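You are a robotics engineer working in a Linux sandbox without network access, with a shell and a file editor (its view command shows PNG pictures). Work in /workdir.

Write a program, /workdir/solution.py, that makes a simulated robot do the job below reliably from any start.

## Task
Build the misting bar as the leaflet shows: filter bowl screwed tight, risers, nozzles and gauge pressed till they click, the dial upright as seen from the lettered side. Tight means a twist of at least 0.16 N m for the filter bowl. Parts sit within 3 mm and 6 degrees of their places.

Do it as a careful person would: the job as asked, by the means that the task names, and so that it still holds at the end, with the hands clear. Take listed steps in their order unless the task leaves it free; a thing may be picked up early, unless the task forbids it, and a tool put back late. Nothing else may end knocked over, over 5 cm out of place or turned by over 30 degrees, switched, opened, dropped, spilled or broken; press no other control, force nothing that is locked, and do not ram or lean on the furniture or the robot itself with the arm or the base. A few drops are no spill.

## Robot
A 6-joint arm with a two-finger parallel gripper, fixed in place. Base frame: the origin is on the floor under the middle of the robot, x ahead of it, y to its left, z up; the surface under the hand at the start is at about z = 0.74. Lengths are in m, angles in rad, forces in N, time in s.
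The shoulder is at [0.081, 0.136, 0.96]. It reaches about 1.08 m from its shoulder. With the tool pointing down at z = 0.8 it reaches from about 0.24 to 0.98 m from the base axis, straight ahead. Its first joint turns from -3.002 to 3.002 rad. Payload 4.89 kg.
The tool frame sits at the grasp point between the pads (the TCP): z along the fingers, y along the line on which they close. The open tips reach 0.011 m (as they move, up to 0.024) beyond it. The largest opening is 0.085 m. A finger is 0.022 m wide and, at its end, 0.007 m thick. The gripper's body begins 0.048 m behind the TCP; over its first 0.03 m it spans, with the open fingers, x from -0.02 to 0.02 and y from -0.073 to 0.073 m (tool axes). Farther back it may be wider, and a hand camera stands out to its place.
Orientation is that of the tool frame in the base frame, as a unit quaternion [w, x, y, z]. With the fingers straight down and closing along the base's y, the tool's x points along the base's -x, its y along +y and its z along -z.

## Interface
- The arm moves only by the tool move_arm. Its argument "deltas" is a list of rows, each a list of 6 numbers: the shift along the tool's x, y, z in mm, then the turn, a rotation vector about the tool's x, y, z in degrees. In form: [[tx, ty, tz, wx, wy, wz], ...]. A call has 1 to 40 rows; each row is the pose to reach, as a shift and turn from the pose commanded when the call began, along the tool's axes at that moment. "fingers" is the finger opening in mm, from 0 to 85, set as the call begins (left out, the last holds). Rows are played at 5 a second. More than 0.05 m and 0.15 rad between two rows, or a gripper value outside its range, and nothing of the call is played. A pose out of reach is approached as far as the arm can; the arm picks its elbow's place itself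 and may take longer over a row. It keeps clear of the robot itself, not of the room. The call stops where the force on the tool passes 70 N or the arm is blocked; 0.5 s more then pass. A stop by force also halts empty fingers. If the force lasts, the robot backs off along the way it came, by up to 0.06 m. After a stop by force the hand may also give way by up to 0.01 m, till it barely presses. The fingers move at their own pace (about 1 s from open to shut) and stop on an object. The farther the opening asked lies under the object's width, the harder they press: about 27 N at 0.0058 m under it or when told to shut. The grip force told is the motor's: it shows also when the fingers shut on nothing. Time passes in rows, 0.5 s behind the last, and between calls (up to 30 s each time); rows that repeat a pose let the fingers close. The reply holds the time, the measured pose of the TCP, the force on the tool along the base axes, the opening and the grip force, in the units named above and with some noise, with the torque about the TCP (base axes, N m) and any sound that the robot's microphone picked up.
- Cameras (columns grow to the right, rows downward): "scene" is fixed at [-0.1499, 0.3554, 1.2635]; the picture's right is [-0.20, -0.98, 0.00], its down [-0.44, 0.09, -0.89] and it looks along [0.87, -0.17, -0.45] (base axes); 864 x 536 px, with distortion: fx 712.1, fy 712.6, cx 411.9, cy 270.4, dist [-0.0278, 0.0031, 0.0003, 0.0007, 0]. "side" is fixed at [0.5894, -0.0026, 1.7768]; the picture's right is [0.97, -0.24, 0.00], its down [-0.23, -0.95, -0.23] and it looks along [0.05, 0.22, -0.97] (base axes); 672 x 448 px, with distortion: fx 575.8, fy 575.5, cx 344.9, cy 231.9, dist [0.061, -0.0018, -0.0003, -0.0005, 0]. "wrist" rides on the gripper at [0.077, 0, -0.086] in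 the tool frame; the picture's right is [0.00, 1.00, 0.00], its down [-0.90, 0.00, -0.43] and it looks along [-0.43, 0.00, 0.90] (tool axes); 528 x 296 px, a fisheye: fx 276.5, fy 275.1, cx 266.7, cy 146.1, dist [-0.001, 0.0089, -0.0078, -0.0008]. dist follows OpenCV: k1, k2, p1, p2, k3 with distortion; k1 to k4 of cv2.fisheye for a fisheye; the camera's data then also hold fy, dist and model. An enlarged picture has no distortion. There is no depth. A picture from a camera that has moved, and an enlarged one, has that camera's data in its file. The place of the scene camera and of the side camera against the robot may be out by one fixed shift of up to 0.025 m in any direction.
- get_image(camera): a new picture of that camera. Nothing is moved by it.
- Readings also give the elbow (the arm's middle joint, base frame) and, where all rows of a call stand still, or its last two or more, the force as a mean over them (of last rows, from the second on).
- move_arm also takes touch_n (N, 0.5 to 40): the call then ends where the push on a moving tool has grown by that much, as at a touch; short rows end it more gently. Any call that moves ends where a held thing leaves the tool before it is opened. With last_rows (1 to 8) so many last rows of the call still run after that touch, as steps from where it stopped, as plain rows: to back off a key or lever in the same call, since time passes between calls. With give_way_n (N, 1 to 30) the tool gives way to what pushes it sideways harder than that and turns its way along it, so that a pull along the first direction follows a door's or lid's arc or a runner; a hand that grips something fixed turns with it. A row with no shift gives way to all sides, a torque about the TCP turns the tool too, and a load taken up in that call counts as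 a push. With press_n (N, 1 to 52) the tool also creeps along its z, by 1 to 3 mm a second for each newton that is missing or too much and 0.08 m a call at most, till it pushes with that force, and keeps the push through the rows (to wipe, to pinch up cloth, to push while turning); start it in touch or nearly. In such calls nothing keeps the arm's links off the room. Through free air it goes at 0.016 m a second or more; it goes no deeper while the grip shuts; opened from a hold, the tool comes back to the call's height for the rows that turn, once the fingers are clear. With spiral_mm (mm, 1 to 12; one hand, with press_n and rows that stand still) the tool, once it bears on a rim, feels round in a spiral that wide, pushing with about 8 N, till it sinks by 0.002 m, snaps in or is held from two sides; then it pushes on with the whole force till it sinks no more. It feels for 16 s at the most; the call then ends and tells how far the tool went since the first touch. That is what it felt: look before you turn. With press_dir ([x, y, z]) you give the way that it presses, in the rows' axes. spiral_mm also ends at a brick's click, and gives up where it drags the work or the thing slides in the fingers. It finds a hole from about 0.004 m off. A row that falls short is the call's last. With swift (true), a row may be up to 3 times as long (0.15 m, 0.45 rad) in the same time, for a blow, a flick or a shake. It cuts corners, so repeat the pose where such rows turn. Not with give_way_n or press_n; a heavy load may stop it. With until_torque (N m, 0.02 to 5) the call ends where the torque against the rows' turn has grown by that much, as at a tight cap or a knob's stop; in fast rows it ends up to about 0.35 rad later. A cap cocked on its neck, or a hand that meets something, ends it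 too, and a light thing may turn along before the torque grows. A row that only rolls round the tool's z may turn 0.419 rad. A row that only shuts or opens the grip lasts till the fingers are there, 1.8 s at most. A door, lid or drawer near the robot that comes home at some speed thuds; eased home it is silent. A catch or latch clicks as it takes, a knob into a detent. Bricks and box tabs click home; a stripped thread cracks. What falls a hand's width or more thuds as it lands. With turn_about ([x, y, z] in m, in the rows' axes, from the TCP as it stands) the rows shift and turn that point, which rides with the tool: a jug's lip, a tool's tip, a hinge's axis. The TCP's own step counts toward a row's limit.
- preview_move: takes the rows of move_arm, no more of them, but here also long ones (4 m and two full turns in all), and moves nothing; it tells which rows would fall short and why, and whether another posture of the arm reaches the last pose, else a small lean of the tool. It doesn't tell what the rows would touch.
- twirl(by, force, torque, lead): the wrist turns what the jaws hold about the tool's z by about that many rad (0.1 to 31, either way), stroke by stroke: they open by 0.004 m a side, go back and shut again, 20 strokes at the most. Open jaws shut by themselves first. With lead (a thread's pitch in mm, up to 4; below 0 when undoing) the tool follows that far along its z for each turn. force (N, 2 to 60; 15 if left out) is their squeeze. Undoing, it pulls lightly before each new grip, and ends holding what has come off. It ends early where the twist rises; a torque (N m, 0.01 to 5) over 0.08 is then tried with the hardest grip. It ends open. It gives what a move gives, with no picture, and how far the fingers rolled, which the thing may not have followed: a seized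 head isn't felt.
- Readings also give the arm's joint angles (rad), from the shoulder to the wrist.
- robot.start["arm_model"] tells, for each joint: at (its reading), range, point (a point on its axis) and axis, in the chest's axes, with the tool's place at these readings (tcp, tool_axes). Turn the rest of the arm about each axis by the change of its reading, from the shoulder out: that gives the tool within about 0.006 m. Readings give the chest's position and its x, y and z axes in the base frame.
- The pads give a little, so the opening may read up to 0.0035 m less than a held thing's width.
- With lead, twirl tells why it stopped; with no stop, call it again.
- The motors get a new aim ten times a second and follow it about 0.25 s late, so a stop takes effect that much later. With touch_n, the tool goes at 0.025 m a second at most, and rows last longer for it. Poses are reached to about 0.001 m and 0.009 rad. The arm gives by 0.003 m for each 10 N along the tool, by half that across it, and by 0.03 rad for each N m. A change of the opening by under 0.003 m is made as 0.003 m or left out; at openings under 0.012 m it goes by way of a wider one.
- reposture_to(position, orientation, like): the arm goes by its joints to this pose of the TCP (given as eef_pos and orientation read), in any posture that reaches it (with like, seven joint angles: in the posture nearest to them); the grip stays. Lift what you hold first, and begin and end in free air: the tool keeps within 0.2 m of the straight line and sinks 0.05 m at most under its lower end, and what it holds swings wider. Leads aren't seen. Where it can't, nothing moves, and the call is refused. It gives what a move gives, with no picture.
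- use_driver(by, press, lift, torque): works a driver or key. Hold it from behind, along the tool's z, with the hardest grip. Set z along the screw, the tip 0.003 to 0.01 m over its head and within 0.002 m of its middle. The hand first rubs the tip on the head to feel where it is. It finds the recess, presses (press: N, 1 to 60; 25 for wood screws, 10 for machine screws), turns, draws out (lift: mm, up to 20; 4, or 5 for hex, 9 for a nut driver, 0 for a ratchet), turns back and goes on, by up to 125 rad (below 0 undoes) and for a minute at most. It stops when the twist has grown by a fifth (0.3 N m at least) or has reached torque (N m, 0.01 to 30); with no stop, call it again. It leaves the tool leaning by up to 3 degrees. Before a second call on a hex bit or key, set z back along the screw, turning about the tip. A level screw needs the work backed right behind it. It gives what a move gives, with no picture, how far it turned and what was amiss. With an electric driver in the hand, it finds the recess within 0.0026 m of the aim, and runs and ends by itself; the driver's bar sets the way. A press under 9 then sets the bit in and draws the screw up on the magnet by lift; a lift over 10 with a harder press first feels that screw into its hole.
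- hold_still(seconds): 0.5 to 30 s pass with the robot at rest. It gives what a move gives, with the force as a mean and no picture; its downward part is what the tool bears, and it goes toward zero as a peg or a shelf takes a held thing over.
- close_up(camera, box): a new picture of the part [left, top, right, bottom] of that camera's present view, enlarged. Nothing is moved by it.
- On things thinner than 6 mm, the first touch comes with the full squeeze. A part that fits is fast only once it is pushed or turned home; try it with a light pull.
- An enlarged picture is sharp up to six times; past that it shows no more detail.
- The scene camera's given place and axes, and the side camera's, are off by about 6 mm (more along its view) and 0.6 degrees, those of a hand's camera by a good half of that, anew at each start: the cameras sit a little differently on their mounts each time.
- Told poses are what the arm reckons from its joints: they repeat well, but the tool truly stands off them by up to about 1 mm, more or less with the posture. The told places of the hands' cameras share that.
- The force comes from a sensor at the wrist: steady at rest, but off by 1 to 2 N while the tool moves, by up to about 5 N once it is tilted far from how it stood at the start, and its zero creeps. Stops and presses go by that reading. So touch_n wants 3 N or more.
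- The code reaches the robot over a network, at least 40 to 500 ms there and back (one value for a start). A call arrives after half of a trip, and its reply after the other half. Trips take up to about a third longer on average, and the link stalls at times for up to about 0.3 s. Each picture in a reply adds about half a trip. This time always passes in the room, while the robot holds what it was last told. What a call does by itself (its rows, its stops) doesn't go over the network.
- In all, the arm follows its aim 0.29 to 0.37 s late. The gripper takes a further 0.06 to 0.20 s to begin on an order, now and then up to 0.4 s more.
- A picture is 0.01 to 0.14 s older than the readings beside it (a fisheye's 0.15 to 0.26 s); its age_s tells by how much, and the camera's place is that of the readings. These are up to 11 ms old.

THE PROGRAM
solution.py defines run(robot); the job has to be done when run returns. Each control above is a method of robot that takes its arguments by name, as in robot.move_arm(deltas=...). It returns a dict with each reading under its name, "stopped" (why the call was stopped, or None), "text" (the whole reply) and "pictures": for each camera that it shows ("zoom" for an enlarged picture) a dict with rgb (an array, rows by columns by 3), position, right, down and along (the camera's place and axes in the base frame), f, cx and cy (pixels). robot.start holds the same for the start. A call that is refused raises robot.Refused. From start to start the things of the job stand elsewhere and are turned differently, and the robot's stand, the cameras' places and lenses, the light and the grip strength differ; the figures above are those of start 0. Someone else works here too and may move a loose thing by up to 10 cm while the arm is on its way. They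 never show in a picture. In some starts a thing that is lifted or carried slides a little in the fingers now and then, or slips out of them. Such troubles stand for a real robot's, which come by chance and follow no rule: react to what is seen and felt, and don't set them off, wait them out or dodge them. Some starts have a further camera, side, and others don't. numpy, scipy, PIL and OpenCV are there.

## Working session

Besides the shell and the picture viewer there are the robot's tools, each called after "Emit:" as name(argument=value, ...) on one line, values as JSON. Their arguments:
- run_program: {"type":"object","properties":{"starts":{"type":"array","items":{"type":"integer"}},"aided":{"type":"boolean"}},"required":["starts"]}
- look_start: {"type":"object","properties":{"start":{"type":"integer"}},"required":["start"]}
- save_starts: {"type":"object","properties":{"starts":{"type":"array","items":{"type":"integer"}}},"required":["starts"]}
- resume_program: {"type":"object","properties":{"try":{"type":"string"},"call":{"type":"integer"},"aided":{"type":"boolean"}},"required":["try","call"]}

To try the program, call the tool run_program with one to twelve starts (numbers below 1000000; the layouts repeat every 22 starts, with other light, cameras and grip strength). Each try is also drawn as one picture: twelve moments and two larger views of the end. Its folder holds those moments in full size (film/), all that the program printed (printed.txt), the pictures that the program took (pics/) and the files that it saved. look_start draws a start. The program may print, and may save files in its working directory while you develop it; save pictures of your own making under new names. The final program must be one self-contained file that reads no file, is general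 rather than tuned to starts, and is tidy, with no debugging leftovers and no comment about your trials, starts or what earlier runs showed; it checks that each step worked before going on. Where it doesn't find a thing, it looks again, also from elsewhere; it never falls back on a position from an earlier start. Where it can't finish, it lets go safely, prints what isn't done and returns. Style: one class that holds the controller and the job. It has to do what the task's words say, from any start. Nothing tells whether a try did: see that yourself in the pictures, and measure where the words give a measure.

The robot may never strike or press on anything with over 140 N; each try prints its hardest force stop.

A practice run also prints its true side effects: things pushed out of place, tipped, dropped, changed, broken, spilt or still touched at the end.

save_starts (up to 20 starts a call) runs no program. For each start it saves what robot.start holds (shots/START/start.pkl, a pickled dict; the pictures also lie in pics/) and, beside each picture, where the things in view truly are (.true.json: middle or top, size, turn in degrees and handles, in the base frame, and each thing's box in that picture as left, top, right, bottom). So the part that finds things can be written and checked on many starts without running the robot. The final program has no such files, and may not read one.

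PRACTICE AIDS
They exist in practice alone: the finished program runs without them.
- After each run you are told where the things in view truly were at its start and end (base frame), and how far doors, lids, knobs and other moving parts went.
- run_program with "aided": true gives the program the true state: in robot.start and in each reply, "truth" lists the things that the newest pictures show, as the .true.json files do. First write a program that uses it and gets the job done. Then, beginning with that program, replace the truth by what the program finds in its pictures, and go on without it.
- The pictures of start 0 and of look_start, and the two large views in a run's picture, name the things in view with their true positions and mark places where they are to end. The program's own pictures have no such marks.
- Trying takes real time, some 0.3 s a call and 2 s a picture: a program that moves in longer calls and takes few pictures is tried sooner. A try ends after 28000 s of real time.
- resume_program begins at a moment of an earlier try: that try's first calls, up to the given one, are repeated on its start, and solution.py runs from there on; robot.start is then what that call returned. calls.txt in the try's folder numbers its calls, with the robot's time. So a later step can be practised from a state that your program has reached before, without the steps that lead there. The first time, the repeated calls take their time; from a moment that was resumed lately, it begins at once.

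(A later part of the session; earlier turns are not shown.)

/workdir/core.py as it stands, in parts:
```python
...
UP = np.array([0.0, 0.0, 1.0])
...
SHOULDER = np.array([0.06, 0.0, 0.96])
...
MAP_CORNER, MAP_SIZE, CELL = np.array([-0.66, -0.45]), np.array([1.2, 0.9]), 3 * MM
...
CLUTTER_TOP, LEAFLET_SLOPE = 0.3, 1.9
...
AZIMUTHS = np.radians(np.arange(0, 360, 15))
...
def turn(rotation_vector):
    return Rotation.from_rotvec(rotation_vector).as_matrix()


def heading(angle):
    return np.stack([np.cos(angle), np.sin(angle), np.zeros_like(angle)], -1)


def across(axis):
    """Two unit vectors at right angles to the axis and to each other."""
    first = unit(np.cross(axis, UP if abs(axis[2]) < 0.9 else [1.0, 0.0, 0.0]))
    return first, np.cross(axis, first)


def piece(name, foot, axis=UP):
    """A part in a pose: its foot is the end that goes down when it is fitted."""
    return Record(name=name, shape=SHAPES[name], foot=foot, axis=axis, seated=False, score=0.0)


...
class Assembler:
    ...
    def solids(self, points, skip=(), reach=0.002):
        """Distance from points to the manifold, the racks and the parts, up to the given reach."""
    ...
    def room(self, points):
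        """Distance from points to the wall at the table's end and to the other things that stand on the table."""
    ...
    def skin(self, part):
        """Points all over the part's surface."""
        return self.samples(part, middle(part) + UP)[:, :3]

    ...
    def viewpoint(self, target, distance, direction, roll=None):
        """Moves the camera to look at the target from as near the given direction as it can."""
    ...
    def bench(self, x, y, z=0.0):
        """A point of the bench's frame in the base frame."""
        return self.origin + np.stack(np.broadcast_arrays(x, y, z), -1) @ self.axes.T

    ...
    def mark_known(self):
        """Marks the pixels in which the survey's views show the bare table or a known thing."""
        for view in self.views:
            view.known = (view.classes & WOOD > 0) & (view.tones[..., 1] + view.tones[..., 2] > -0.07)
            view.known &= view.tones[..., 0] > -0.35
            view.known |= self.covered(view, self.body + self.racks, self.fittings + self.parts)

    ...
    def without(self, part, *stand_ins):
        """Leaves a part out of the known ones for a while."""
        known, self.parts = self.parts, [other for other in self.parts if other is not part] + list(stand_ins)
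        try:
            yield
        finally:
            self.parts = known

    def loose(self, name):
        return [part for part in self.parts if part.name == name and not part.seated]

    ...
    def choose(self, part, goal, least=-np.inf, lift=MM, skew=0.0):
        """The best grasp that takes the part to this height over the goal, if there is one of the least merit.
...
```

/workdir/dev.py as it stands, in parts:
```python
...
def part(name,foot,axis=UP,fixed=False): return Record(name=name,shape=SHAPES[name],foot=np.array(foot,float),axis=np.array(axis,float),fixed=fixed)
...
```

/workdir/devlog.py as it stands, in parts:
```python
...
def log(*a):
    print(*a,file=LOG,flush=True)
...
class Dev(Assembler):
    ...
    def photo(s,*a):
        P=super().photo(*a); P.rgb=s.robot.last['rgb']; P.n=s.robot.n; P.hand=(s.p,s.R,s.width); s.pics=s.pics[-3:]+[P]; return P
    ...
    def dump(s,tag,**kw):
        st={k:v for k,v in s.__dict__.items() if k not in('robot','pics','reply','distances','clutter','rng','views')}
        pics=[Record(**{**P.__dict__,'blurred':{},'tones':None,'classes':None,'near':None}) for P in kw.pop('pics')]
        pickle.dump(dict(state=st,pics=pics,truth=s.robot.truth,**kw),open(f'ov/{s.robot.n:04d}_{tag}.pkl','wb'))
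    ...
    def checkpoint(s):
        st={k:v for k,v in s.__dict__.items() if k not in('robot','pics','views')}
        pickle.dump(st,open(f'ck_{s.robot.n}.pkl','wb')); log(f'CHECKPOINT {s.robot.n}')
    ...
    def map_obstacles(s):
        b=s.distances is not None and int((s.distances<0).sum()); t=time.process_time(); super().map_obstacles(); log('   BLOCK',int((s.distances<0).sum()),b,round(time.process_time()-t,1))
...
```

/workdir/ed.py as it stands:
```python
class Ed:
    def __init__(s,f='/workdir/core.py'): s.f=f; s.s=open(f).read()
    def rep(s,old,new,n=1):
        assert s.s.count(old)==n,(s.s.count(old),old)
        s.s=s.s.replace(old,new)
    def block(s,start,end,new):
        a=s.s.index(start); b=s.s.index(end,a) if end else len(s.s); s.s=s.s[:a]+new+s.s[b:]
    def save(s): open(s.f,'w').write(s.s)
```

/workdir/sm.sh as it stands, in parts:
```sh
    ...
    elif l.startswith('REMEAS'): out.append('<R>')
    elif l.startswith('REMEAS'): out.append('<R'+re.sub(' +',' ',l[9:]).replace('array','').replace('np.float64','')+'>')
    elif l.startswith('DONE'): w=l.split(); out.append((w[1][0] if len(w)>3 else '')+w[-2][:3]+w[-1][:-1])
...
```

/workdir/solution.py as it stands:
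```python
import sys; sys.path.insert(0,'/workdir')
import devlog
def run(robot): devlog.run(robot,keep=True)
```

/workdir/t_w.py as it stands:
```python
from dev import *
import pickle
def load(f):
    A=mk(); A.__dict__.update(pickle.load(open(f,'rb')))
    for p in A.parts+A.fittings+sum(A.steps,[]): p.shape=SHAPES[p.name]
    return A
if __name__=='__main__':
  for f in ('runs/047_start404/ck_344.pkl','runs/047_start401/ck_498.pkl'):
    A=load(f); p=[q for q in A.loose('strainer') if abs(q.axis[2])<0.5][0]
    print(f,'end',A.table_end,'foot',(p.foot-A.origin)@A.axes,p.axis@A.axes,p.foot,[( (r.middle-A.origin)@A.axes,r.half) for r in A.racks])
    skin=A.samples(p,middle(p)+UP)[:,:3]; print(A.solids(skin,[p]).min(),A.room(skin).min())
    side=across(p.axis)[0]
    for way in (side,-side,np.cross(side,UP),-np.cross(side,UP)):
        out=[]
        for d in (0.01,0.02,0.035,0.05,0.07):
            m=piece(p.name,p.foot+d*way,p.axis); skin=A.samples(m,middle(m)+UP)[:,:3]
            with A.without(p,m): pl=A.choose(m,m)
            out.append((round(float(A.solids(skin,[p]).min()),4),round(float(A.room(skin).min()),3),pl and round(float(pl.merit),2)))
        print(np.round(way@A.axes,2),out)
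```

```bash
cd /workdir && export OMP_NUM_THREADS=1 && python3 - <<'E'
from ed import Ed
e=Ed()
e.rep('''    def mark_known(self):
        """Marks the pixels in which the survey's views show the bare table or a known thing."""
        for view in self.views:
''','''    def mark_known(self, views):
        """Marks the pixels in which these views show the bare table or a known thing."""
        for view in views:
''')
e.rep("self.mark_known()","self.mark_known(self.views)",2)
e.rep('''    # ---- surveying ----
''','''    def remap(self, spot):
        """Looks at a cramped spot from all sides, since the map counts as blocked what has not been seen through."""
        views = [self.photo(spot, 0.4) for lean in heading(AZIMUTHS[::3]) if self.viewpoint(spot, 0.5, 0.8 * lean + UP)]
        self.mark_known(views)
        self.views += views
        self.map_obstacles()

    # ---- surveying ----
''')
e.save()
E
cat >> devlog.py <<'E'
class Remap(Dev):
    def build(s):
        s.checkpoint(); old=list(s.views),s.distances
        for k,xy in enumerate(((-0.37,0.2),(-0.42,0.08))):
            t=s.robot.clock; s.remap(s.bench(*xy)); log('REMAP',xy,len(s.views)-len(old[0]),s.robot.clock-t); s.checkpoint()
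            pickle.dump([Record(**{**v.__dict__,'blurred':{},'tones':None,'classes':None}) for v in s.views],open(f'views{k}.pkl','wb'))
            s.views,s.distances=list(old[0]),old[1]
        raise KeyboardInterrupt
E
printf '%s\n' "import sys; sys.path.insert(0,'/workdir')" "import devlog" "def run(robot): devlog.run_as(devlog.Remap,robot)" > solution.py; grep -n mark_known *.py | grep -v "core_v\|solution_"
```

```text
core.py:908:    def mark_known(self, views):
core.py:926:        self.mark_known(self.views)
core.py:966:        self.mark_known(views)
core.py:1033:        self.mark_known(self.views)
t_det.py:5:    A,P,d=scene(i); t=time.time(); A.find_racks(P); A.views=P; A.find_clutter(); A.find_parts(KIT,P); t1=time.time(); A.mark_known(); A.map_obstacles(); A.views=[]
t_sv4.py:3:    A,P,d=loadsv(run); A.views=P; A.find_parts(KIT,P); A.mark_known(); A.map_obstacles(); n0=(A.distances<0).sum()
t_sv4.py:6:    A.parts=[p for p in allp if not any(p is m for m in miss)]; A.mark_known(); A.map_obstacles(); n1=(A.distances<0).sum()
```

Emit:
run_program(starts=[4024,4014,4022,4027], aided=true)

```text
start 4024: the program ran to its end; ended at 151 s after 65 calls; force stops 0; side effects: none; picture: runs/066_start4024/film.png
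truly, at the start (base frame, m): nozzle strainer middle [0.734, 0.722, 0.752], turned 121.0 degrees; nozzle strainer middle [0.54, 0.53, 0.752], turned -58.0 degrees; nozzle strainer middle [0.35, 0.547, 0.752], turned 127.0 degrees; nozzle strainer middle [0.396, 0.545, 0.752], turned -128.0 degrees; filter cartridge middle [0.756, 0.777, 0.763], turned 65.0 degrees; blue riser middle [0.308, 0.6, 0.799], turned 0.0 degrees; blue mist nozzle middle [0.184, 0.737, 0.751], turned 80.0 degrees; red riser middle [0.204, 0.6, 0.784], turned 0.0 degrees; red mist nozzle middle [0.258, 0.742, 0.751], turned -79.0 degrees; green riser middle [0.256, 0.6, 0.807], turned 0.0 degrees; green mist nozzle middle [0.139, 0.91, 0.751], turned 137.0 degrees; yellow riser middle [0.36, 0.6, 0.792], turned 0.0 degrees; yellow mist nozzle middle [0.156, 0.634, 0.751], turned 81.0 degrees; pressure gauge middle [0.491, 0.525, 0.761], turned 81.0 degrees; filter bowl middle [0.622, 0.536, 0.762], turned -42.0 degrees; pot riser middle [-0.076, 0.585, 0.75], turned 0.0 degrees
truly, at the end (base frame, m): nozzle strainer middle [0.734, 0.722, 0.752], turned 121.0 degrees; nozzle strainer middle [0.54, 0.53, 0.752], turned -58.0 degrees; nozzle strainer middle [0.35, 0.547, 0.752], turned 127.0 degrees; nozzle strainer middle [0.396, 0.545, 0.752], turned -128.0 degrees; filter cartridge middle [0.756, 0.777, 0.763], turned 65.0 degrees; blue riser middle [0.308, 0.6, 0.799], turned 0.0 degrees; blue mist nozzle middle [0.184, 0.737, 0.751], turned 80.0 degrees; red riser middle [0.204, 0.6, 0.784], turned 0.0 degrees; red mist nozzle middle [0.258, 0.742, 0.751], turned -79.0 degrees; green riser middle [0.256, 0.6, 0.807], turned 0.0 degrees; green mist nozzle middle [0.139, 0.91,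 0.751], turned 137.0 degrees; yellow riser middle [0.36, 0.6, 0.792], turned 0.0 degrees; yellow mist nozzle middle [0.156, 0.634, 0.751], turned 81.0 degrees; pressure gauge middle [0.491, 0.525, 0.761], turned 81.0 degrees; filter bowl middle [0.622, 0.536, 0.762], turned -42.0 degrees; pumice jug middle [0.059, 0.606, 0.803], turned -90.0 degrees
calls 65 pics 36 clock 150 real 175 cpu 41

start 4014: the program ran to its end; ended at 119 s after 65 calls; force stops 0; side effects: none; picture: runs/066_start4014/film.png
truly, at the start (base frame, m): nozzle strainer middle [0.281, 0.851, 0.752], turned -120.0 degrees; nozzle strainer middle [0.795, 0.741, 0.752], turned 85.0 degrees; nozzle strainer middle [0.639, 0.523, 0.752], turned -83.0 degrees; nozzle strainer middle [0.429, 0.632, 0.752], turned 22.0 degrees; filter cartridge middle [0.703, 0.796, 0.763], turned 90.0 degrees; blue riser middle [0.308, 0.6, 0.799], turned 0.0 degrees; blue mist nozzle middle [0.144, 0.572, 0.751], turned -114.0 degrees; red riser middle [0.204, 0.6, 0.784], turned 0.0 degrees; red mist nozzle middle [0.075, 0.757, 0.751], turned 19.0 degrees; green riser middle [0.256, 0.6, 0.807], turned 0.0 degrees; green mist nozzle middle [0.405, 0.538, 0.751], turned -16.0 degrees; yellow riser middle [0.36, 0.6, 0.792], turned 0.0 degrees; yellow mist nozzle middle [0.33, 0.859, 0.751], turned -92.0 degrees; pressure gauge middle [0.522, 0.851, 0.761], turned 8.0 degrees; filter bowl middle [0.388, 0.838, 0.762], turned -81.0 degrees; pot riser middle [-0.076, 0.585, 0.75], turned 0.0 degrees
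truly, at the end (base frame, m): nozzle strainer middle [0.281, 0.851, 0.752], turned -120.0 degrees; nozzle strainer middle [0.795, 0.741, 0.752], turned 85.0 degrees; nozzle strainer middle [0.639, 0.523, 0.752], turned -83.0 degrees; nozzle strainer middle [0.429, 0.632, 0.752], turned 22.0 degrees; filter cartridge middle [0.703, 0.796, 0.763], turned 90.0 degrees; blue riser middle [0.308, 0.6, 0.799], turned 0.0 degrees; blue mist nozzle middle [0.144, 0.572, 0.751], turned -114.0 degrees; red riser middle [0.204, 0.6, 0.784], turned 0.0 degrees; red mist nozzle middle [0.075, 0.757, 0.751], turned 19.0 degrees; green riser middle [0.256, 0.6, 0.807], turned 0.0 degrees; green mist nozzle middle [0.405, 0.538, 0.751], turned -16.0 degrees; yellow riser middle [0.36, 0.6, 0.792], turned 0.0 degrees; yellow mist nozzle middle [0.33, 0.859, 0.751], turned -92.0 degrees; pressure gauge middle [0.522, 0.851, 0.761], turned 8.0 degrees; filter bowl middle [0.388, 0.838, 0.762], turned -81.0 degrees; pumice jug middle [0.059, 0.606, 0.803], turned -90.0 degrees
calls 65 pics 36 clock 119 real 192 cpu 66

start 4022: the program ran to its end; ended at 115 s after 65 calls; force stops 0; side effects: none; picture: runs/066_start4022/film.png
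truly, at the start (base frame, m): nozzle strainer middle [0.309, 0.885, 0.752], turned 171.0 degrees; nozzle strainer middle [0.354, 0.71, 0.752], turned -168.0 degrees; nozzle strainer middle [0.591, 0.639, 0.752], turned -13.0 degrees; nozzle strainer middle [0.232, 0.571, 0.752], turned 48.0 degrees; filter cartridge middle [0.62, 0.714, 0.763], turned 102.0 degrees; blue riser middle [0.208, 0.65, 0.799], turned 0.0 degrees; blue mist nozzle middle [0.098, 0.8, 0.751], turned 174.0 degrees; red riser middle [0.104, 0.65, 0.784], turned 0.0 degrees; red mist nozzle middle [0.307, 0.551, 0.751], turned -100.0 degrees; green riser middle [0.156, 0.65, 0.807], turned 0.0 degrees; green mist nozzle middle [0.0, 0.942, 0.751], turned 70.0 degrees; yellow riser middle [0.26, 0.65, 0.792], turned 0.0 degrees; yellow mist nozzle middle [0.161, 0.726, 0.751], turned -82.0 degrees; pressure gauge middle [0.019, 0.791, 0.761], turned -4.0 degrees; filter bowl middle [0.655, 0.8, 0.762], turned -14.0 degrees; misting manifold middle [0.382, 0.78, 0.77], turned 0.0 degrees
truly, at the end (base frame, m): nozzle strainer middle [0.309, 0.885, 0.752], turned 171.0 degrees; nozzle strainer middle [0.354, 0.71, 0.752], turned -168.0 degrees; nozzle strainer middle [0.591, 0.639, 0.752], turned -13.0 degrees; nozzle strainer middle [0.232, 0.571, 0.752], turned 48.0 degrees; filter cartridge middle [0.62, 0.714, 0.763], turned 102.0 degrees; blue riser middle [0.208, 0.65, 0.799], turned 0.0 degrees; blue mist nozzle middle [0.098, 0.8, 0.751], turned 174.0 degrees; red riser middle [0.104, 0.65, 0.784], turned 0.0 degrees; red mist nozzle middle [0.307, 0.551, 0.751], turned -100.0 degrees; green riser middle [0.156, 0.65, 0.807], turned 0.0 degrees; green mist nozzle middle [0.0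, 0.942, 0.751], turned 70.0 degrees; yellow riser middle [0.26, 0.65, 0.792], turned 0.0 degrees; yellow mist nozzle middle [0.161, 0.726, 0.751], turned -82.0 degrees; pressure gauge middle [0.019, 0.791, 0.761], turned -4.0 degrees; filter bowl middle [0.655, 0.8, 0.762], turned -14.0 degrees; pumice jug middle [-0.041, 0.656, 0.803], turned -90.0 degrees
calls 65 pics 36 clock 115 real 180 cpu 52

start 4027: the program ran to its end; ended at 143 s after 67 calls; force stops 0; side effects: none; picture: runs/066_start4027/film.png
truly, at the start (base frame, m): nozzle strainer middle [0.325, 0.75, 0.752], turned 90.0 degrees; nozzle strainer middle [0.394, 0.751, 0.752], turned 36.0 degrees; nozzle strainer middle [0.444, 0.676, 0.759], turned -45.0 degrees; nozzle strainer middle [0.611, 0.616, 0.752], turned -27.0 degrees; filter cartridge middle [0.661, 0.757, 0.763], turned -107.0 degrees; blue riser middle [0.258, 0.7, 0.799], turned 0.0 degrees; blue mist nozzle middle [0.032, 0.853, 0.751], turned -95.0 degrees; red riser middle [0.154, 0.7, 0.784], turned 0.0 degrees; red mist nozzle middle [0.196, 0.882, 0.751], turned 3.0 degrees; green riser middle [0.206, 0.7, 0.807], turned 0.0 degrees; green mist nozzle middle [0.101, 0.819, 0.751], turned -38.0 degrees; yellow riser middle [0.31, 0.7, 0.792], turned 0.0 degrees; yellow mist nozzle middle [0.173, 0.831, 0.751], turned 88.0 degrees; pressure gauge middle [0.353, 0.638, 0.761], turned 167.0 degrees; filter bowl middle [0.683, 0.833, 0.762], turned 13.0 degrees
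truly, at the end (base frame, m): nozzle strainer middle [0.325, 0.75, 0.752], turned 90.0 degrees; nozzle strainer middle [0.394, 0.751, 0.752], turned 36.0 degrees; nozzle strainer middle [0.444, 0.676, 0.759], turned -45.0 degrees; nozzle strainer middle [0.611, 0.616, 0.752], turned -27.0 degrees; filter cartridge middle [0.661, 0.757, 0.763], turned -107.0 degrees; blue riser middle [0.258, 0.7, 0.799], turned 0.0 degrees; blue mist nozzle middle [0.032, 0.853, 0.751], turned -95.0 degrees; red riser middle [0.154, 0.7, 0.784], turned 0.0 degrees; red mist nozzle middle [0.196, 0.882, 0.751], turned 3.0 degrees; green riser middle [0.206, 0.7, 0.807], turned 0.0 degrees; green mist nozzle middle [0.101, 0.819, 0.751], turned -38.0 degrees; yellow riser middle [0.31, 0.7, 0.792], turned 0.0 degrees; yellow mist nozzle middle [0.173, 0.831, 0.751], turned 88.0 degrees; pressure gauge middle [0.353, 0.638, 0.761], turned 167.0 degrees; filter bowl middle [0.683, 0.833, 0.762], turned 13.0 degrees; pumice jug middle [0.009, 0.706, 0.803], turned -90.0 degrees
calls 67 pics 36 clock 143 real 185 cpu 49
```

```bash
cd /workdir && export OMP_NUM_THREADS=1 && grep -h "REMAP\|BLOCK" runs/066*/log.txt | tr '\n' ';'; cat > t_map2.py <<'E'
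from t_w import *
import sys,glob
rows=[]
for run in sys.argv[1:]:
    cks=sorted(glob.glob(f'runs/{run}/ck_*.pkl'),key=lambda f:int(f.split('ck_')[1][:-4]))[:3]
    ims=[]
    for f in cks:
        A=load(f); top=(np.arange(50)[:,None,None]*(A.distances<0)).max(0)+(A.distances<0).any(0)
        im=cv2.applyColorMap((top*5).astype(np.uint8),cv2.COLORMAP_TURBO); im[top==0]=255
        ims.append(cv2.resize(im[30:,:100],None,fx=4,fy=4,interpolation=0)[::-1])
    rows.append(np.hstack(ims))
cv2.imwrite('m.png',np.vstack(rows))
E
python3 t_map2.py 066_start4024 066_start4022 066_start4027
```

```text
   BLOCK 321955 False 1.1;   BLOCK 240769 321955 1.7;REMAP (-0.37, 0.2) 8 50.599999999999994;   BLOCK 233854 321955 1.6;REMAP (-0.42, 0.08) 8 23.400000000000006;   BLOCK 335854 False 1.1;   BLOCK 268055 335854 1.5;REMAP (-0.37, 0.2) 8 49.900000000000006;   BLOCK 253566 335854 1.7;REMAP (-0.42, 0.08) 8 21.89999999999999;   BLOCK 368188 False 1.1;   BLOCK 227994 368188 1.6;REMAP (-0.37, 0.2) 8 59.7;   BLOCK 243462 368188 1.5;REMAP (-0.42, 0.08) 8 30.799999999999983;   BLOCK 318511 False 1.1;   BLOCK 245589 318511 1.4;REMAP (-0.37, 0.2) 8 61.7;   BLOCK 227305 318511 1.1;REMAP (-0.42, 0.08) 8 34.8;
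```

View /workdir/m.png

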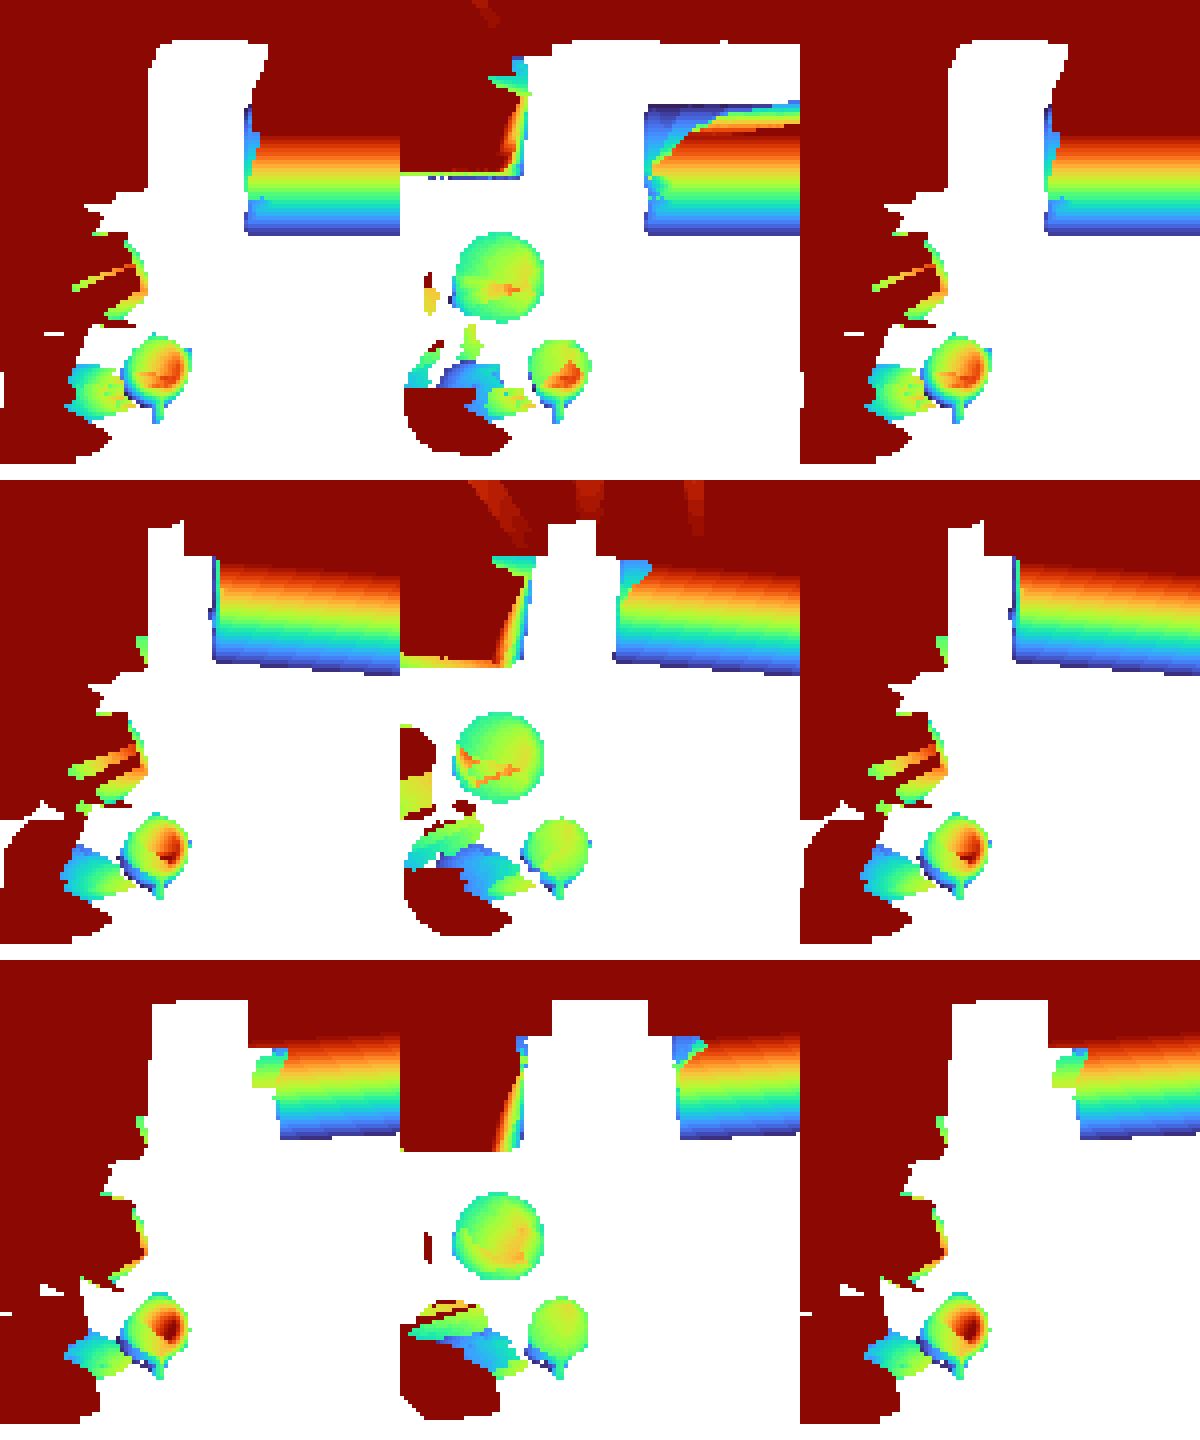

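```bash
cd /workdir && export OMP_NUM_THREADS=1 && python3 - <<'E'
from ed import Ed
e=Ed()
e.rep('''            above = heights[:, None, None] > 0.012 + LEAFLET_SLOPE * (y - offset - slope * x)
            blocked &= ~(above & (ndimage.distance_transform_edt(~leaflet) * CELL < 0.05))
''','''            under = 0.012 + LEAFLET_SLOPE * (y - offset - slope * x) - heights[:, None, None]
            blocked &= (under > 0) | (ndimage.distance_transform_edt(~leaflet) * CELL > 0.05)
            blocked |= (under > 0) & (under < 0.04) & leaflet
''')
e.save()
E
cat > t_mv6.py <<'E'
from t_w import *
import sys,glob
for run in sys.argv[1:]:
    f=sorted(glob.glob(f'runs/{run}/ck_*.pkl'),key=lambda f:int(f.split('ck_')[1][:-4]))[0]
    A=load(f); A.parts=[q for q in A.parts if 'riser' in q.name]; d0=A.distances
    for k,xy in enumerate(((-0.37,0.2),(-0.42,0.08))):
        V=pickle.load(open(f'runs/{run}/views{k}.pkl','rb'))
        A.views=V[:-8]; A.map_obstacles(); d1=A.distances; A.views=V; A.map_obstacles(); d2=A.distances
        rng=np.random.default_rng(0); n=0; res=np.zeros(6,int)
        while n<24:
            mid=A.bench(*(np.array(xy)+rng.uniform(-0.06,0.06,2)),0.0112); ax=heading(rng.uniform(0,6.283)); m=piece('green nozzle',mid-ax*0.015,ax)
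            A.distances=d2
            if A.room(A.skin(m)).min()<0.012: continue
            n+=1; keep=A.parts; A.parts=keep+[m]; r=[]
            for d in (d0,d1,d2): A.distances=d; r.append(A.choose(m,m) is not None)
            r.append(r[-1] or any(A.choose(m,m,skew=s) for s in (0.26,-0.26)))
            r.append(r[-1] or any(A.choose(m,m,skew=s) for s in (0.5,-0.5)))
            if not r[-1]: print('    none',((mid-A.origin)@A.axes).round(3)[:2],(ax@A.axes).round(2)[:2],'room',round(float(A.room(A.skin(m)).min()),3),'r',round(np.hypot(*(mid-SHOULDER)[:2]),2))
            res[:5]+=r; A.parts=keep
        print(run,xy,'old, slab, remap, skew15, skew30:',res[:5],'of',n,(d0<0).sum(),(d1<0).sum(),flush=True)
E
(python3 t_mv6.py 066_start4024 066_start4022 > o0.txt 2>&1 & python3 t_mv6.py 066_start4014 066_start4027 > o1.txt 2>&1; wait); cat o0.txt o1.txt
```

```text
    none [-0.354  0.172] [0.97 0.25] room 0.041 r 0.9
    none [-0.357  0.228] [-0.96 -0.27] room 0.045 r 0.96
    none [-0.327  0.144] [-0.13 -0.99] room 0.021 r 0.88
    none [-0.409  0.244] [-0.97 -0.26] room 0.047 r 0.97
    none [-0.415  0.22 ] [-0.6 -0.8] room 0.051 r 0.95
    none [-0.356  0.186] [ 1.   -0.02] room 0.045 r 0.92
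    none [-0.343  0.203] [-0.37  0.93] room 0.033 r 0.94
    none [-0.372  0.247] [ 0.91 -0.4 ] room 0.057 r 0.98
    none [-0.401  0.245] [0.93 0.36] room 0.051 r 0.98
    none [-0.377  0.255] [-1.  0.] room 0.063 r 0.99
066_start4024 (-0.37, 0.2) old, slab, remap, skew15, skew30: [ 4  4 14 14 14] of 24 368188 368418
    none [-0.478  0.118] [ 0.85 -0.52] room 0.022 r 0.85
    none [-0.437  0.089] [-0.44  0.9 ] room 0.028 r 0.82
066_start4024 (-0.42, 0.08) old, slab, remap, skew15, skew30: [16 15 22 22 22] of 24 368188 368418
    none [-0.409  0.244] [-0.97 -0.26] room 0.045 r 1.03
    none [-0.372  0.247] [ 0.91 -0.4 ] room 0.015 r 1.03
    none [-0.387  0.209] [-0.44  0.9 ] room 0.027 r 0.99
    none [-0.42  0.24] [ 0.23 -0.97] room 0.039 r 1.02
    none [-0.401  0.245] [0.93 0.36] room 0.045 r 1.03
    none [-0.406  0.253] [-0.66  0.75] room 0.051 r 1.04
    none [-0.377  0.255] [-1.  0.] room 0.021 r 1.03
    none [-0.379  0.214] [ 1.   -0.03] room 0.024 r 0.99
    none [-0.37   0.204] [ 0.22 -0.98] room 0.015 r 0.98
    none [-0.38   0.228] [-0.24 -0.97] room 0.027 r 1.01
    none [-0.412  0.257] [ 0.77 -0.64] room 0.039 r 1.04
    none [-0.425  0.228] [-0.75 -0.66] room 0.033 r 1.01
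    none [-0.427  0.226] [1.  0.1] room 0.027 r 1.01
    none [-0.422  0.241] [0.91 0.41] room 0.033 r 1.02
    none [-0.395  0.21 ] [-0.94 -0.33] room 0.033 r 0.99
    none [-0.38   0.238] [-0.7  -0.71] room 0.021 r 1.02
    none [-0.381  0.249] [0.96 0.27] room 0.028 r 1.03
066_start4022 (-0.37, 0.2) old, slab, remap, skew15, skew30: [3 3 6 7 7] of 24 335854 336066
    none [-0.478  0.118] [ 0.85 -0.52] room 0.026 r 0.91
    none [-0.437  0.089] [-0.44  0.9 ] room 0.028 r 0.87
    none [-0.47  0.12] [ 0.23 -0.97] room 0.028 r 0.91
    none [-0.456  0.133] [-0.66  0.75] room 0.037 r 0.92
066_start4022 (-0.42, 0.08) old, slab, remap, skew15, skew30: [17 17 20 20 20] of 24 335854 336066
    none [-0.409  0.244] [-0.97 -0.26] room 0.051 r 0.97
    none [-0.401  0.245] [0.93 0.36] room 0.057 r 0.98
066_start4014 (-0.37, 0.2) old, slab, remap, skew15, skew30: [19 19 21 21 22] of 24 321955 322048
    none [-0.478  0.118] [ 0.85 -0.52] room 0.024 r 0.85
    none [-0.437  0.089] [-0.44  0.9 ] room 0.029 r 0.82
066_start4014 (-0.42, 0.08) old, slab, remap, skew15, skew30: [19 19 22 22 22] of 24 321955 322048
    none [-0.354  0.172] [0.97 0.26] room 0.093 r 1.0
    none [-0.428  0.238] [ 0.85 -0.52] room 0.033 r 1.07
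    none [-0.357  0.228] [-0.96 -0.27] room 0.093 r 1.06
    none [-0.318  0.238] [1.   0.02] room 0.051 r 1.07
    none [-0.409  0.244] [-0.97 -0.26] room 0.051 r 1.07
    none [-0.394  0.191] [0.98 0.18] room 0.069 r 1.02
    none [-0.415  0.22 ] [-0.6 -0.8] room 0.051 r 1.05
    none [-0.356  0.186] [ 1.   -0.02] room 0.096 r 1.02
    none [-0.312  0.222] [-0.58 -0.81] room 0.045 r 1.05
    none [-0.347  0.187] [0.66 0.75] room 0.09 r 1.02
    none [-0.372  0.247] [ 0.92 -0.4 ] room 0.087 r 1.08
    none [-0.42  0.24] [ 0.23 -0.97] room 0.045 r 1.07
    none [-0.401  0.245] [0.93 0.36] room 0.057 r 1.08
    none [-0.334  0.168] [0.95 0.32] room 0.075 r 1.0
    none [-0.381  0.164] [0.84 0.54] room 0.077 r 0.99
    none [-0.406  0.253] [-0.66  0.75] room 0.057 r 1.08
    none [-0.417  0.215] [ 0.9  -0.44] room 0.039 r 1.05
066_start4027 (-0.37, 0.2) old, slab, remap, skew15, skew30: [6 6 7 7 7] of 24 318511 318556
    none [-0.478  0.118] [ 0.85 -0.52] room 0.027 r 0.95
    none [-0.465  0.1  ] [-0.6 -0.8] room 0.014 r 0.94
    none [-0.437  0.089] [-0.44  0.9 ] room 0.027 r 0.92
    none [-0.47  0.12] [ 0.23 -0.97] room 0.029 r 0.96
    none [-0.456  0.133] [-0.66  0.75] room 0.037 r 0.97
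    none [-0.42   0.084] [ 0.22 -0.97] room 0.037 r 0.91
066_start4027 (-0.42, 0.08) old, slab, remap, skew15, skew30: [13 13 18 18 18] of 24 318511 318556
```

```bash
cd /workdir && export OMP_NUM_THREADS=1 && cat > t_mv7.py <<'E'
from t_w import *
import sys,glob
def tipfor(A,part,side):
    form=part.shape
    low, high = form.bands[:2, form.bands[2] > form.girth / 2 - 0.3 * MM]
    crest = part.foot + part.axis * (low.min() + high.max()) / 2 + form.girth / 2 * UP
    grid = np.meshgrid(np.radians([0, 15, 30, 45, 60]), AZIMUTHS[::2], AZIMUTHS[::6], np.array([-4, -1, 2]) * MM)
    lean, azimuth, yaw, ahead = (g.ravel() for g in grid)
    upright = np.stack([np.cross(UP, side), side, -UP], -1)
    R = turn(lean[:, None] * heading(azimuth)) @ turn(yaw[:, None] * UP) @ upright
    edge = np.column_stack([-np.tanh(R[:, 2, :2] * 8) * [0.011, 0.007], 0 * lean + A.tip(0)])
    p = crest + ahead[:, None] * side - (R @ edge[..., None])[..., 0]
    ease = A.ease(p, R, part, 0.0, 0.03, False) - 30 * ahead
    return np.isfinite(ease).any(), ahead[np.argmax(ease)], np.degrees(lean[np.argmax(ease)])
def ways(A,part):
    def gap(trial): return min(A.solids(A.skin(trial), [part]).min(), A.room(A.skin(trial)).min())
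    out=[]; least=min(gap(part)-0.0005,0); s=across(part.axis)[0]; a=np.cross(s,UP)
    for way in (s,-s,a,-a):
        f=None
        for d in (0.01,0.02,0.035,0.05,0.07):
            m=piece(part.name,part.foot+d*way,part.axis)
            if gap(m)<least: break
            with A.without(part,m):
                if A.choose(m,m): f=int(d*1e3); break
        out.append(f)
    return out
for run in sys.argv[1:]:
    f=sorted(glob.glob(f'runs/{run}/ck_*.pkl'),key=lambda f:int(f.split('ck_')[1][:-4]))[0]
    A=load(f); g=A.loose('green nozzle')[0]; A.parts=[q for q in A.parts if 'riser' in q.name]
    for k,xy in enumerate(((-0.37,0.2),(-0.42,0.08))):
        A.views=pickle.load(open(f'runs/{run}/views{k}.pkl','rb')); A.map_obstacles()
        if k==0 and '4024' in run:
            for mid,yaw in (((0.139,0.91),137),((0.164,0.924),20),((0.164,0.924),35)):
                ax=heading(np.radians(yaw)); m=piece('green nozzle',np.r_[mid,0.7508]-ax*0.015,ax)
                with A.without(None,m): print('4024',mid,yaw,[(lambda c:c and round(c.merit,2))(A.choose(m,m,skew=s)) for s in (0,.26,-.26,.5,-.5)],tipfor(A,m,across(ax)[0]),ways(A,m))
        rng=np.random.default_rng(0); n=0
        while n<24:
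            mid=A.bench(*(np.array(xy)+rng.uniform(-0.06,0.06,2)),0.0112); ax=heading(rng.uniform(0,6.283)); m=piece('green nozzle',mid-ax*0.015,ax)
            if A.room(A.skin(m)).min()<0.012: continue
            n+=1
            with A.without(None,m):
                if A.choose(m,m) is None: print(run[-4:],((mid-A.origin)@A.axes).round(2)[:2],(ax@A.axes).round(1)[:2],'tip',*tipfor(A,m,across(ax)[0]),'ways',ways(A,m),flush=True)
E
(python3 t_mv7.py 066_start4024 066_start4022 > o0.txt 2>&1 & python3 t_mv7.py 066_start4014 066_start4027 > o1.txt 2>&1; wait); cat o0.txt o1.txt | sed 's/np.float64//g; s/None/-/g'
```

```text
4024 (0.139, 0.91) 137 [(0.09), (0.24), -, (-0.34), -] (np.True_, (-0.004), (14.999999999999998)) [10, 10, 10, 10]
4024 (0.164, 0.924) 20 [-, -, -, -, -] (np.False_, (-0.004), (0.0)) [-, -, 10, -]
4024 (0.164, 0.924) 35 [-, -, -, -, -] (np.False_, (-0.004), (0.0)) [-, 20, 10, -]
4024 [-0.35  0.17] [1.  0.3] tip True -0.004 14.999999999999998 ways [35, -, 10, 10]
4024 [-0.36  0.23] [-1.  -0.3] tip True -0.004 14.999999999999998 ways [-, 50, -, 20]
4024 [-0.33  0.14] [-0.1 -1. ] tip True -0.004 14.999999999999998 ways [35, -, -, 50]
4024 [-0.41  0.24] [-1.  -0.3] tip True -0.004 29.999999999999996 ways [-, 35, -, -]
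4024 [-0.42  0.22] [-0.6 -0.8] tip True -0.004 29.999999999999996 ways [-, 10, 20, 10]
4024 [-0.36  0.19] [ 1. -0.] tip True -0.004 14.999999999999998 ways [10, -, 10, -]
4024 [-0.34  0.2 ] [-0.4  0.9] tip True -0.004 14.999999999999998 ways [-, 35, -, -]
4024 [-0.37  0.25] [ 0.9 -0.4] tip True -0.004 29.999999999999996 ways [10, -, -, -]
4024 [-0.4   0.25] [0.9 0.4] tip True -0.004 29.999999999999996 ways [20, -, -, -]
4024 [-0.38  0.25] [-1.  0.] tip True 0.002 29.999999999999996 ways [-, 35, -, -]
4024 [-0.48  0.12] [ 0.9 -0.5] tip True -0.004 29.999999999999996 ways [-, 20, -, 50]
4024 [-0.44  0.09] [-0.4  0.9] tip True -0.004 14.999999999999998 ways [20, -, 50, 35]
4022 [-0.41  0.24] [-1.  -0.3] tip True -0.004 45.0 ways [-, 50, -, -]
4022 [-0.42  0.22] [-0.6 -0.8] tip True -0.004 45.0 ways [-, 10, -, -]
4022 [-0.37  0.25] [ 0.9 -0.4] tip False -0.004 0.0 ways [50, -, -, -]
4022 [-0.39  0.21] [-0.4  0.9] tip True -0.004 29.999999999999996 ways [-, 35, 50, -]
4022 [-0.42  0.24] [ 0.2 -1. ] tip True -0.004 45.0 ways [-, -, -, 35]
4022 [-0.4   0.25] [0.9 0.4] tip True -0.004 45.0 ways [50, -, -, -]
4022 [-0.41  0.25] [-0.7  0.8] tip False -0.004 0.0 ways [-, 50, -, -]
4022 [-0.38  0.25] [-1.  0.] tip True -0.004 29.999999999999996 ways [-, 50, -, -]
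4022 [-0.38  0.21] [ 1. -0.] tip True -0.001 29.999999999999996 ways [10, -, -, -]
4022 [-0.37  0.2 ] [ 0.2 -1. ] tip True -0.001 29.999999999999996 ways [35, -, -, 50]
4022 [-0.38  0.23] [-0.2 -1. ] tip True -0.004 29.999999999999996 ways [-, -, -, 35]
4022 [-0.41  0.26] [ 0.8 -0.6] tip False -0.004 0.0 ways [10, -, -, -]
4022 [-0.43  0.23] [-0.8 -0.7] tip True -0.004 45.0 ways [-, 50, -, -]
4022 [-0.43  0.23] [1.  0.1] tip True -0.004 29.999999999999996 ways [35, -, -, -]
4022 [-0.42  0.24] [0.9 0.4] tip True -0.004 45.0 ways [50, -, -, -]
4022 [-0.4   0.21] [-0.9 -0.3] tip True -0.004 29.999999999999996 ways [-, 10, -, -]
4022 [-0.38  0.24] [-0.7 -0.7] tip False -0.004 0.0 ways [-, -, -, 20]
4022 [-0.38  0.25] [1.  0.3] tip True 0.002 29.999999999999996 ways [50, -, -, -]
4022 [-0.48  0.12] [ 0.9 -0.5] tip True -0.004 29.999999999999996 ways [-, 20, -, 50]
4022 [-0.44  0.09] [-0.4  0.9] tip True -0.004 45.0 ways [20, -, 50, 70]
4022 [-0.47  0.12] [ 0.2 -1. ] tip True -0.004 29.999999999999996 ways [-, 35, -, -]
4022 [-0.46  0.13] [-0.7  0.8] tip True -0.004 29.999999999999996 ways [10, -, 35, 10]
4014 [-0.41  0.24] [-1.  -0.3] tip True -0.004 29.999999999999996 ways [-, 20, -, -]
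4014 [-0.42  0.22] [-0.6 -0.8] tip True -0.004 29.999999999999996 ways [-, 10, -, 20]
4014 [-0.4   0.25] [0.9 0.4] tip True -0.004 29.999999999999996 ways [20, -, -, -]
4014 [-0.48  0.12] [ 0.9 -0.5] tip True -0.004 29.999999999999996 ways [-, 20, -, 50]
4014 [-0.44  0.09] [-0.4  0.9] tip True -0.004 14.999999999999998 ways [20, -, 35, 35]
4027 [-0.35  0.17] [1.  0.3] tip True -0.004 29.999999999999996 ways [20, -, -, -]
4027 [-0.43  0.24] [ 0.9 -0.5] tip False -0.004 0.0 ways [-, -, -, 70]
4027 [-0.36  0.23] [-1.  -0.3] tip True -0.004 45.0 ways [-, -, -, -]
4027 [-0.32  0.24] [1. 0.] tip False -0.004 0.0 ways [-, -, -, -]
4027 [-0.41  0.24] [-1.  -0.3] tip False -0.004 0.0 ways [-, -, -, -]
4027 [-0.39  0.19] [1.  0.2] tip True 0.002 29.999999999999996 ways [50, -, -, -]
4027 [-0.42  0.22] [-0.6 -0.8] tip True 0.002 45.0 ways [-, -, -, -]
4027 [-0.36  0.19] [ 1. -0.] tip True -0.004 45.0 ways [35, -, -, -]
4027 [-0.31  0.22] [-0.6 -0.8] tip False -0.004 0.0 ways [-, 20, -, 70]
4027 [-0.35  0.19] [0.7 0.8] tip True -0.004 45.0 ways [10, -, 70, -]
4027 [-0.37  0.25] [ 0.9 -0.4] tip False -0.004 0.0 ways [70, -, -, -]
4027 [-0.42  0.24] [ 0.2 -1. ] tip False -0.004 0.0 ways [-, -, -, 50]
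4027 [-0.4   0.25] [0.9 0.4] tip False -0.004 0.0 ways [-, -, -, -]
4027 [-0.33  0.17] [0.9 0.3] tip True -0.004 29.999999999999996 ways [20, -, 50, -]
4027 [-0.38  0.16] [0.8 0.5] tip True -0.004 29.999999999999996 ways [20, -, 35, -]
4027 [-0.41  0.25] [-0.7  0.7] tip False -0.004 0.0 ways [-, -, 35, -]
4027 [-0.42  0.22] [ 0.9 -0.4] tip False -0.004 0.0 ways [20, -, -, 50]
4027 [-0.48  0.12] [ 0.9 -0.5] tip False -0.004 0.0 ways [-, 20, -, 50]
4027 [-0.47  0.1 ] [-0.6 -0.8] tip False -0.004 0.0 ways [-, 35, -, -]
4027 [-0.44  0.09] [-0.4  0.9] tip True -0.004 29.999999999999996 ways [20, -, 50, -]
4027 [-0.47  0.12] [ 0.2 -1. ] tip True -0.004 45.0 ways [-, 35, -, -]
4027 [-0.46  0.13] [-0.7  0.7] tip True -0.004 45.0 ways [10, -, 35, -]
4027 [-0.42  0.08] [ 0.2 -1. ] tip True -0.004 14.999999999999998 ways [-, 10, 35, 35]
```

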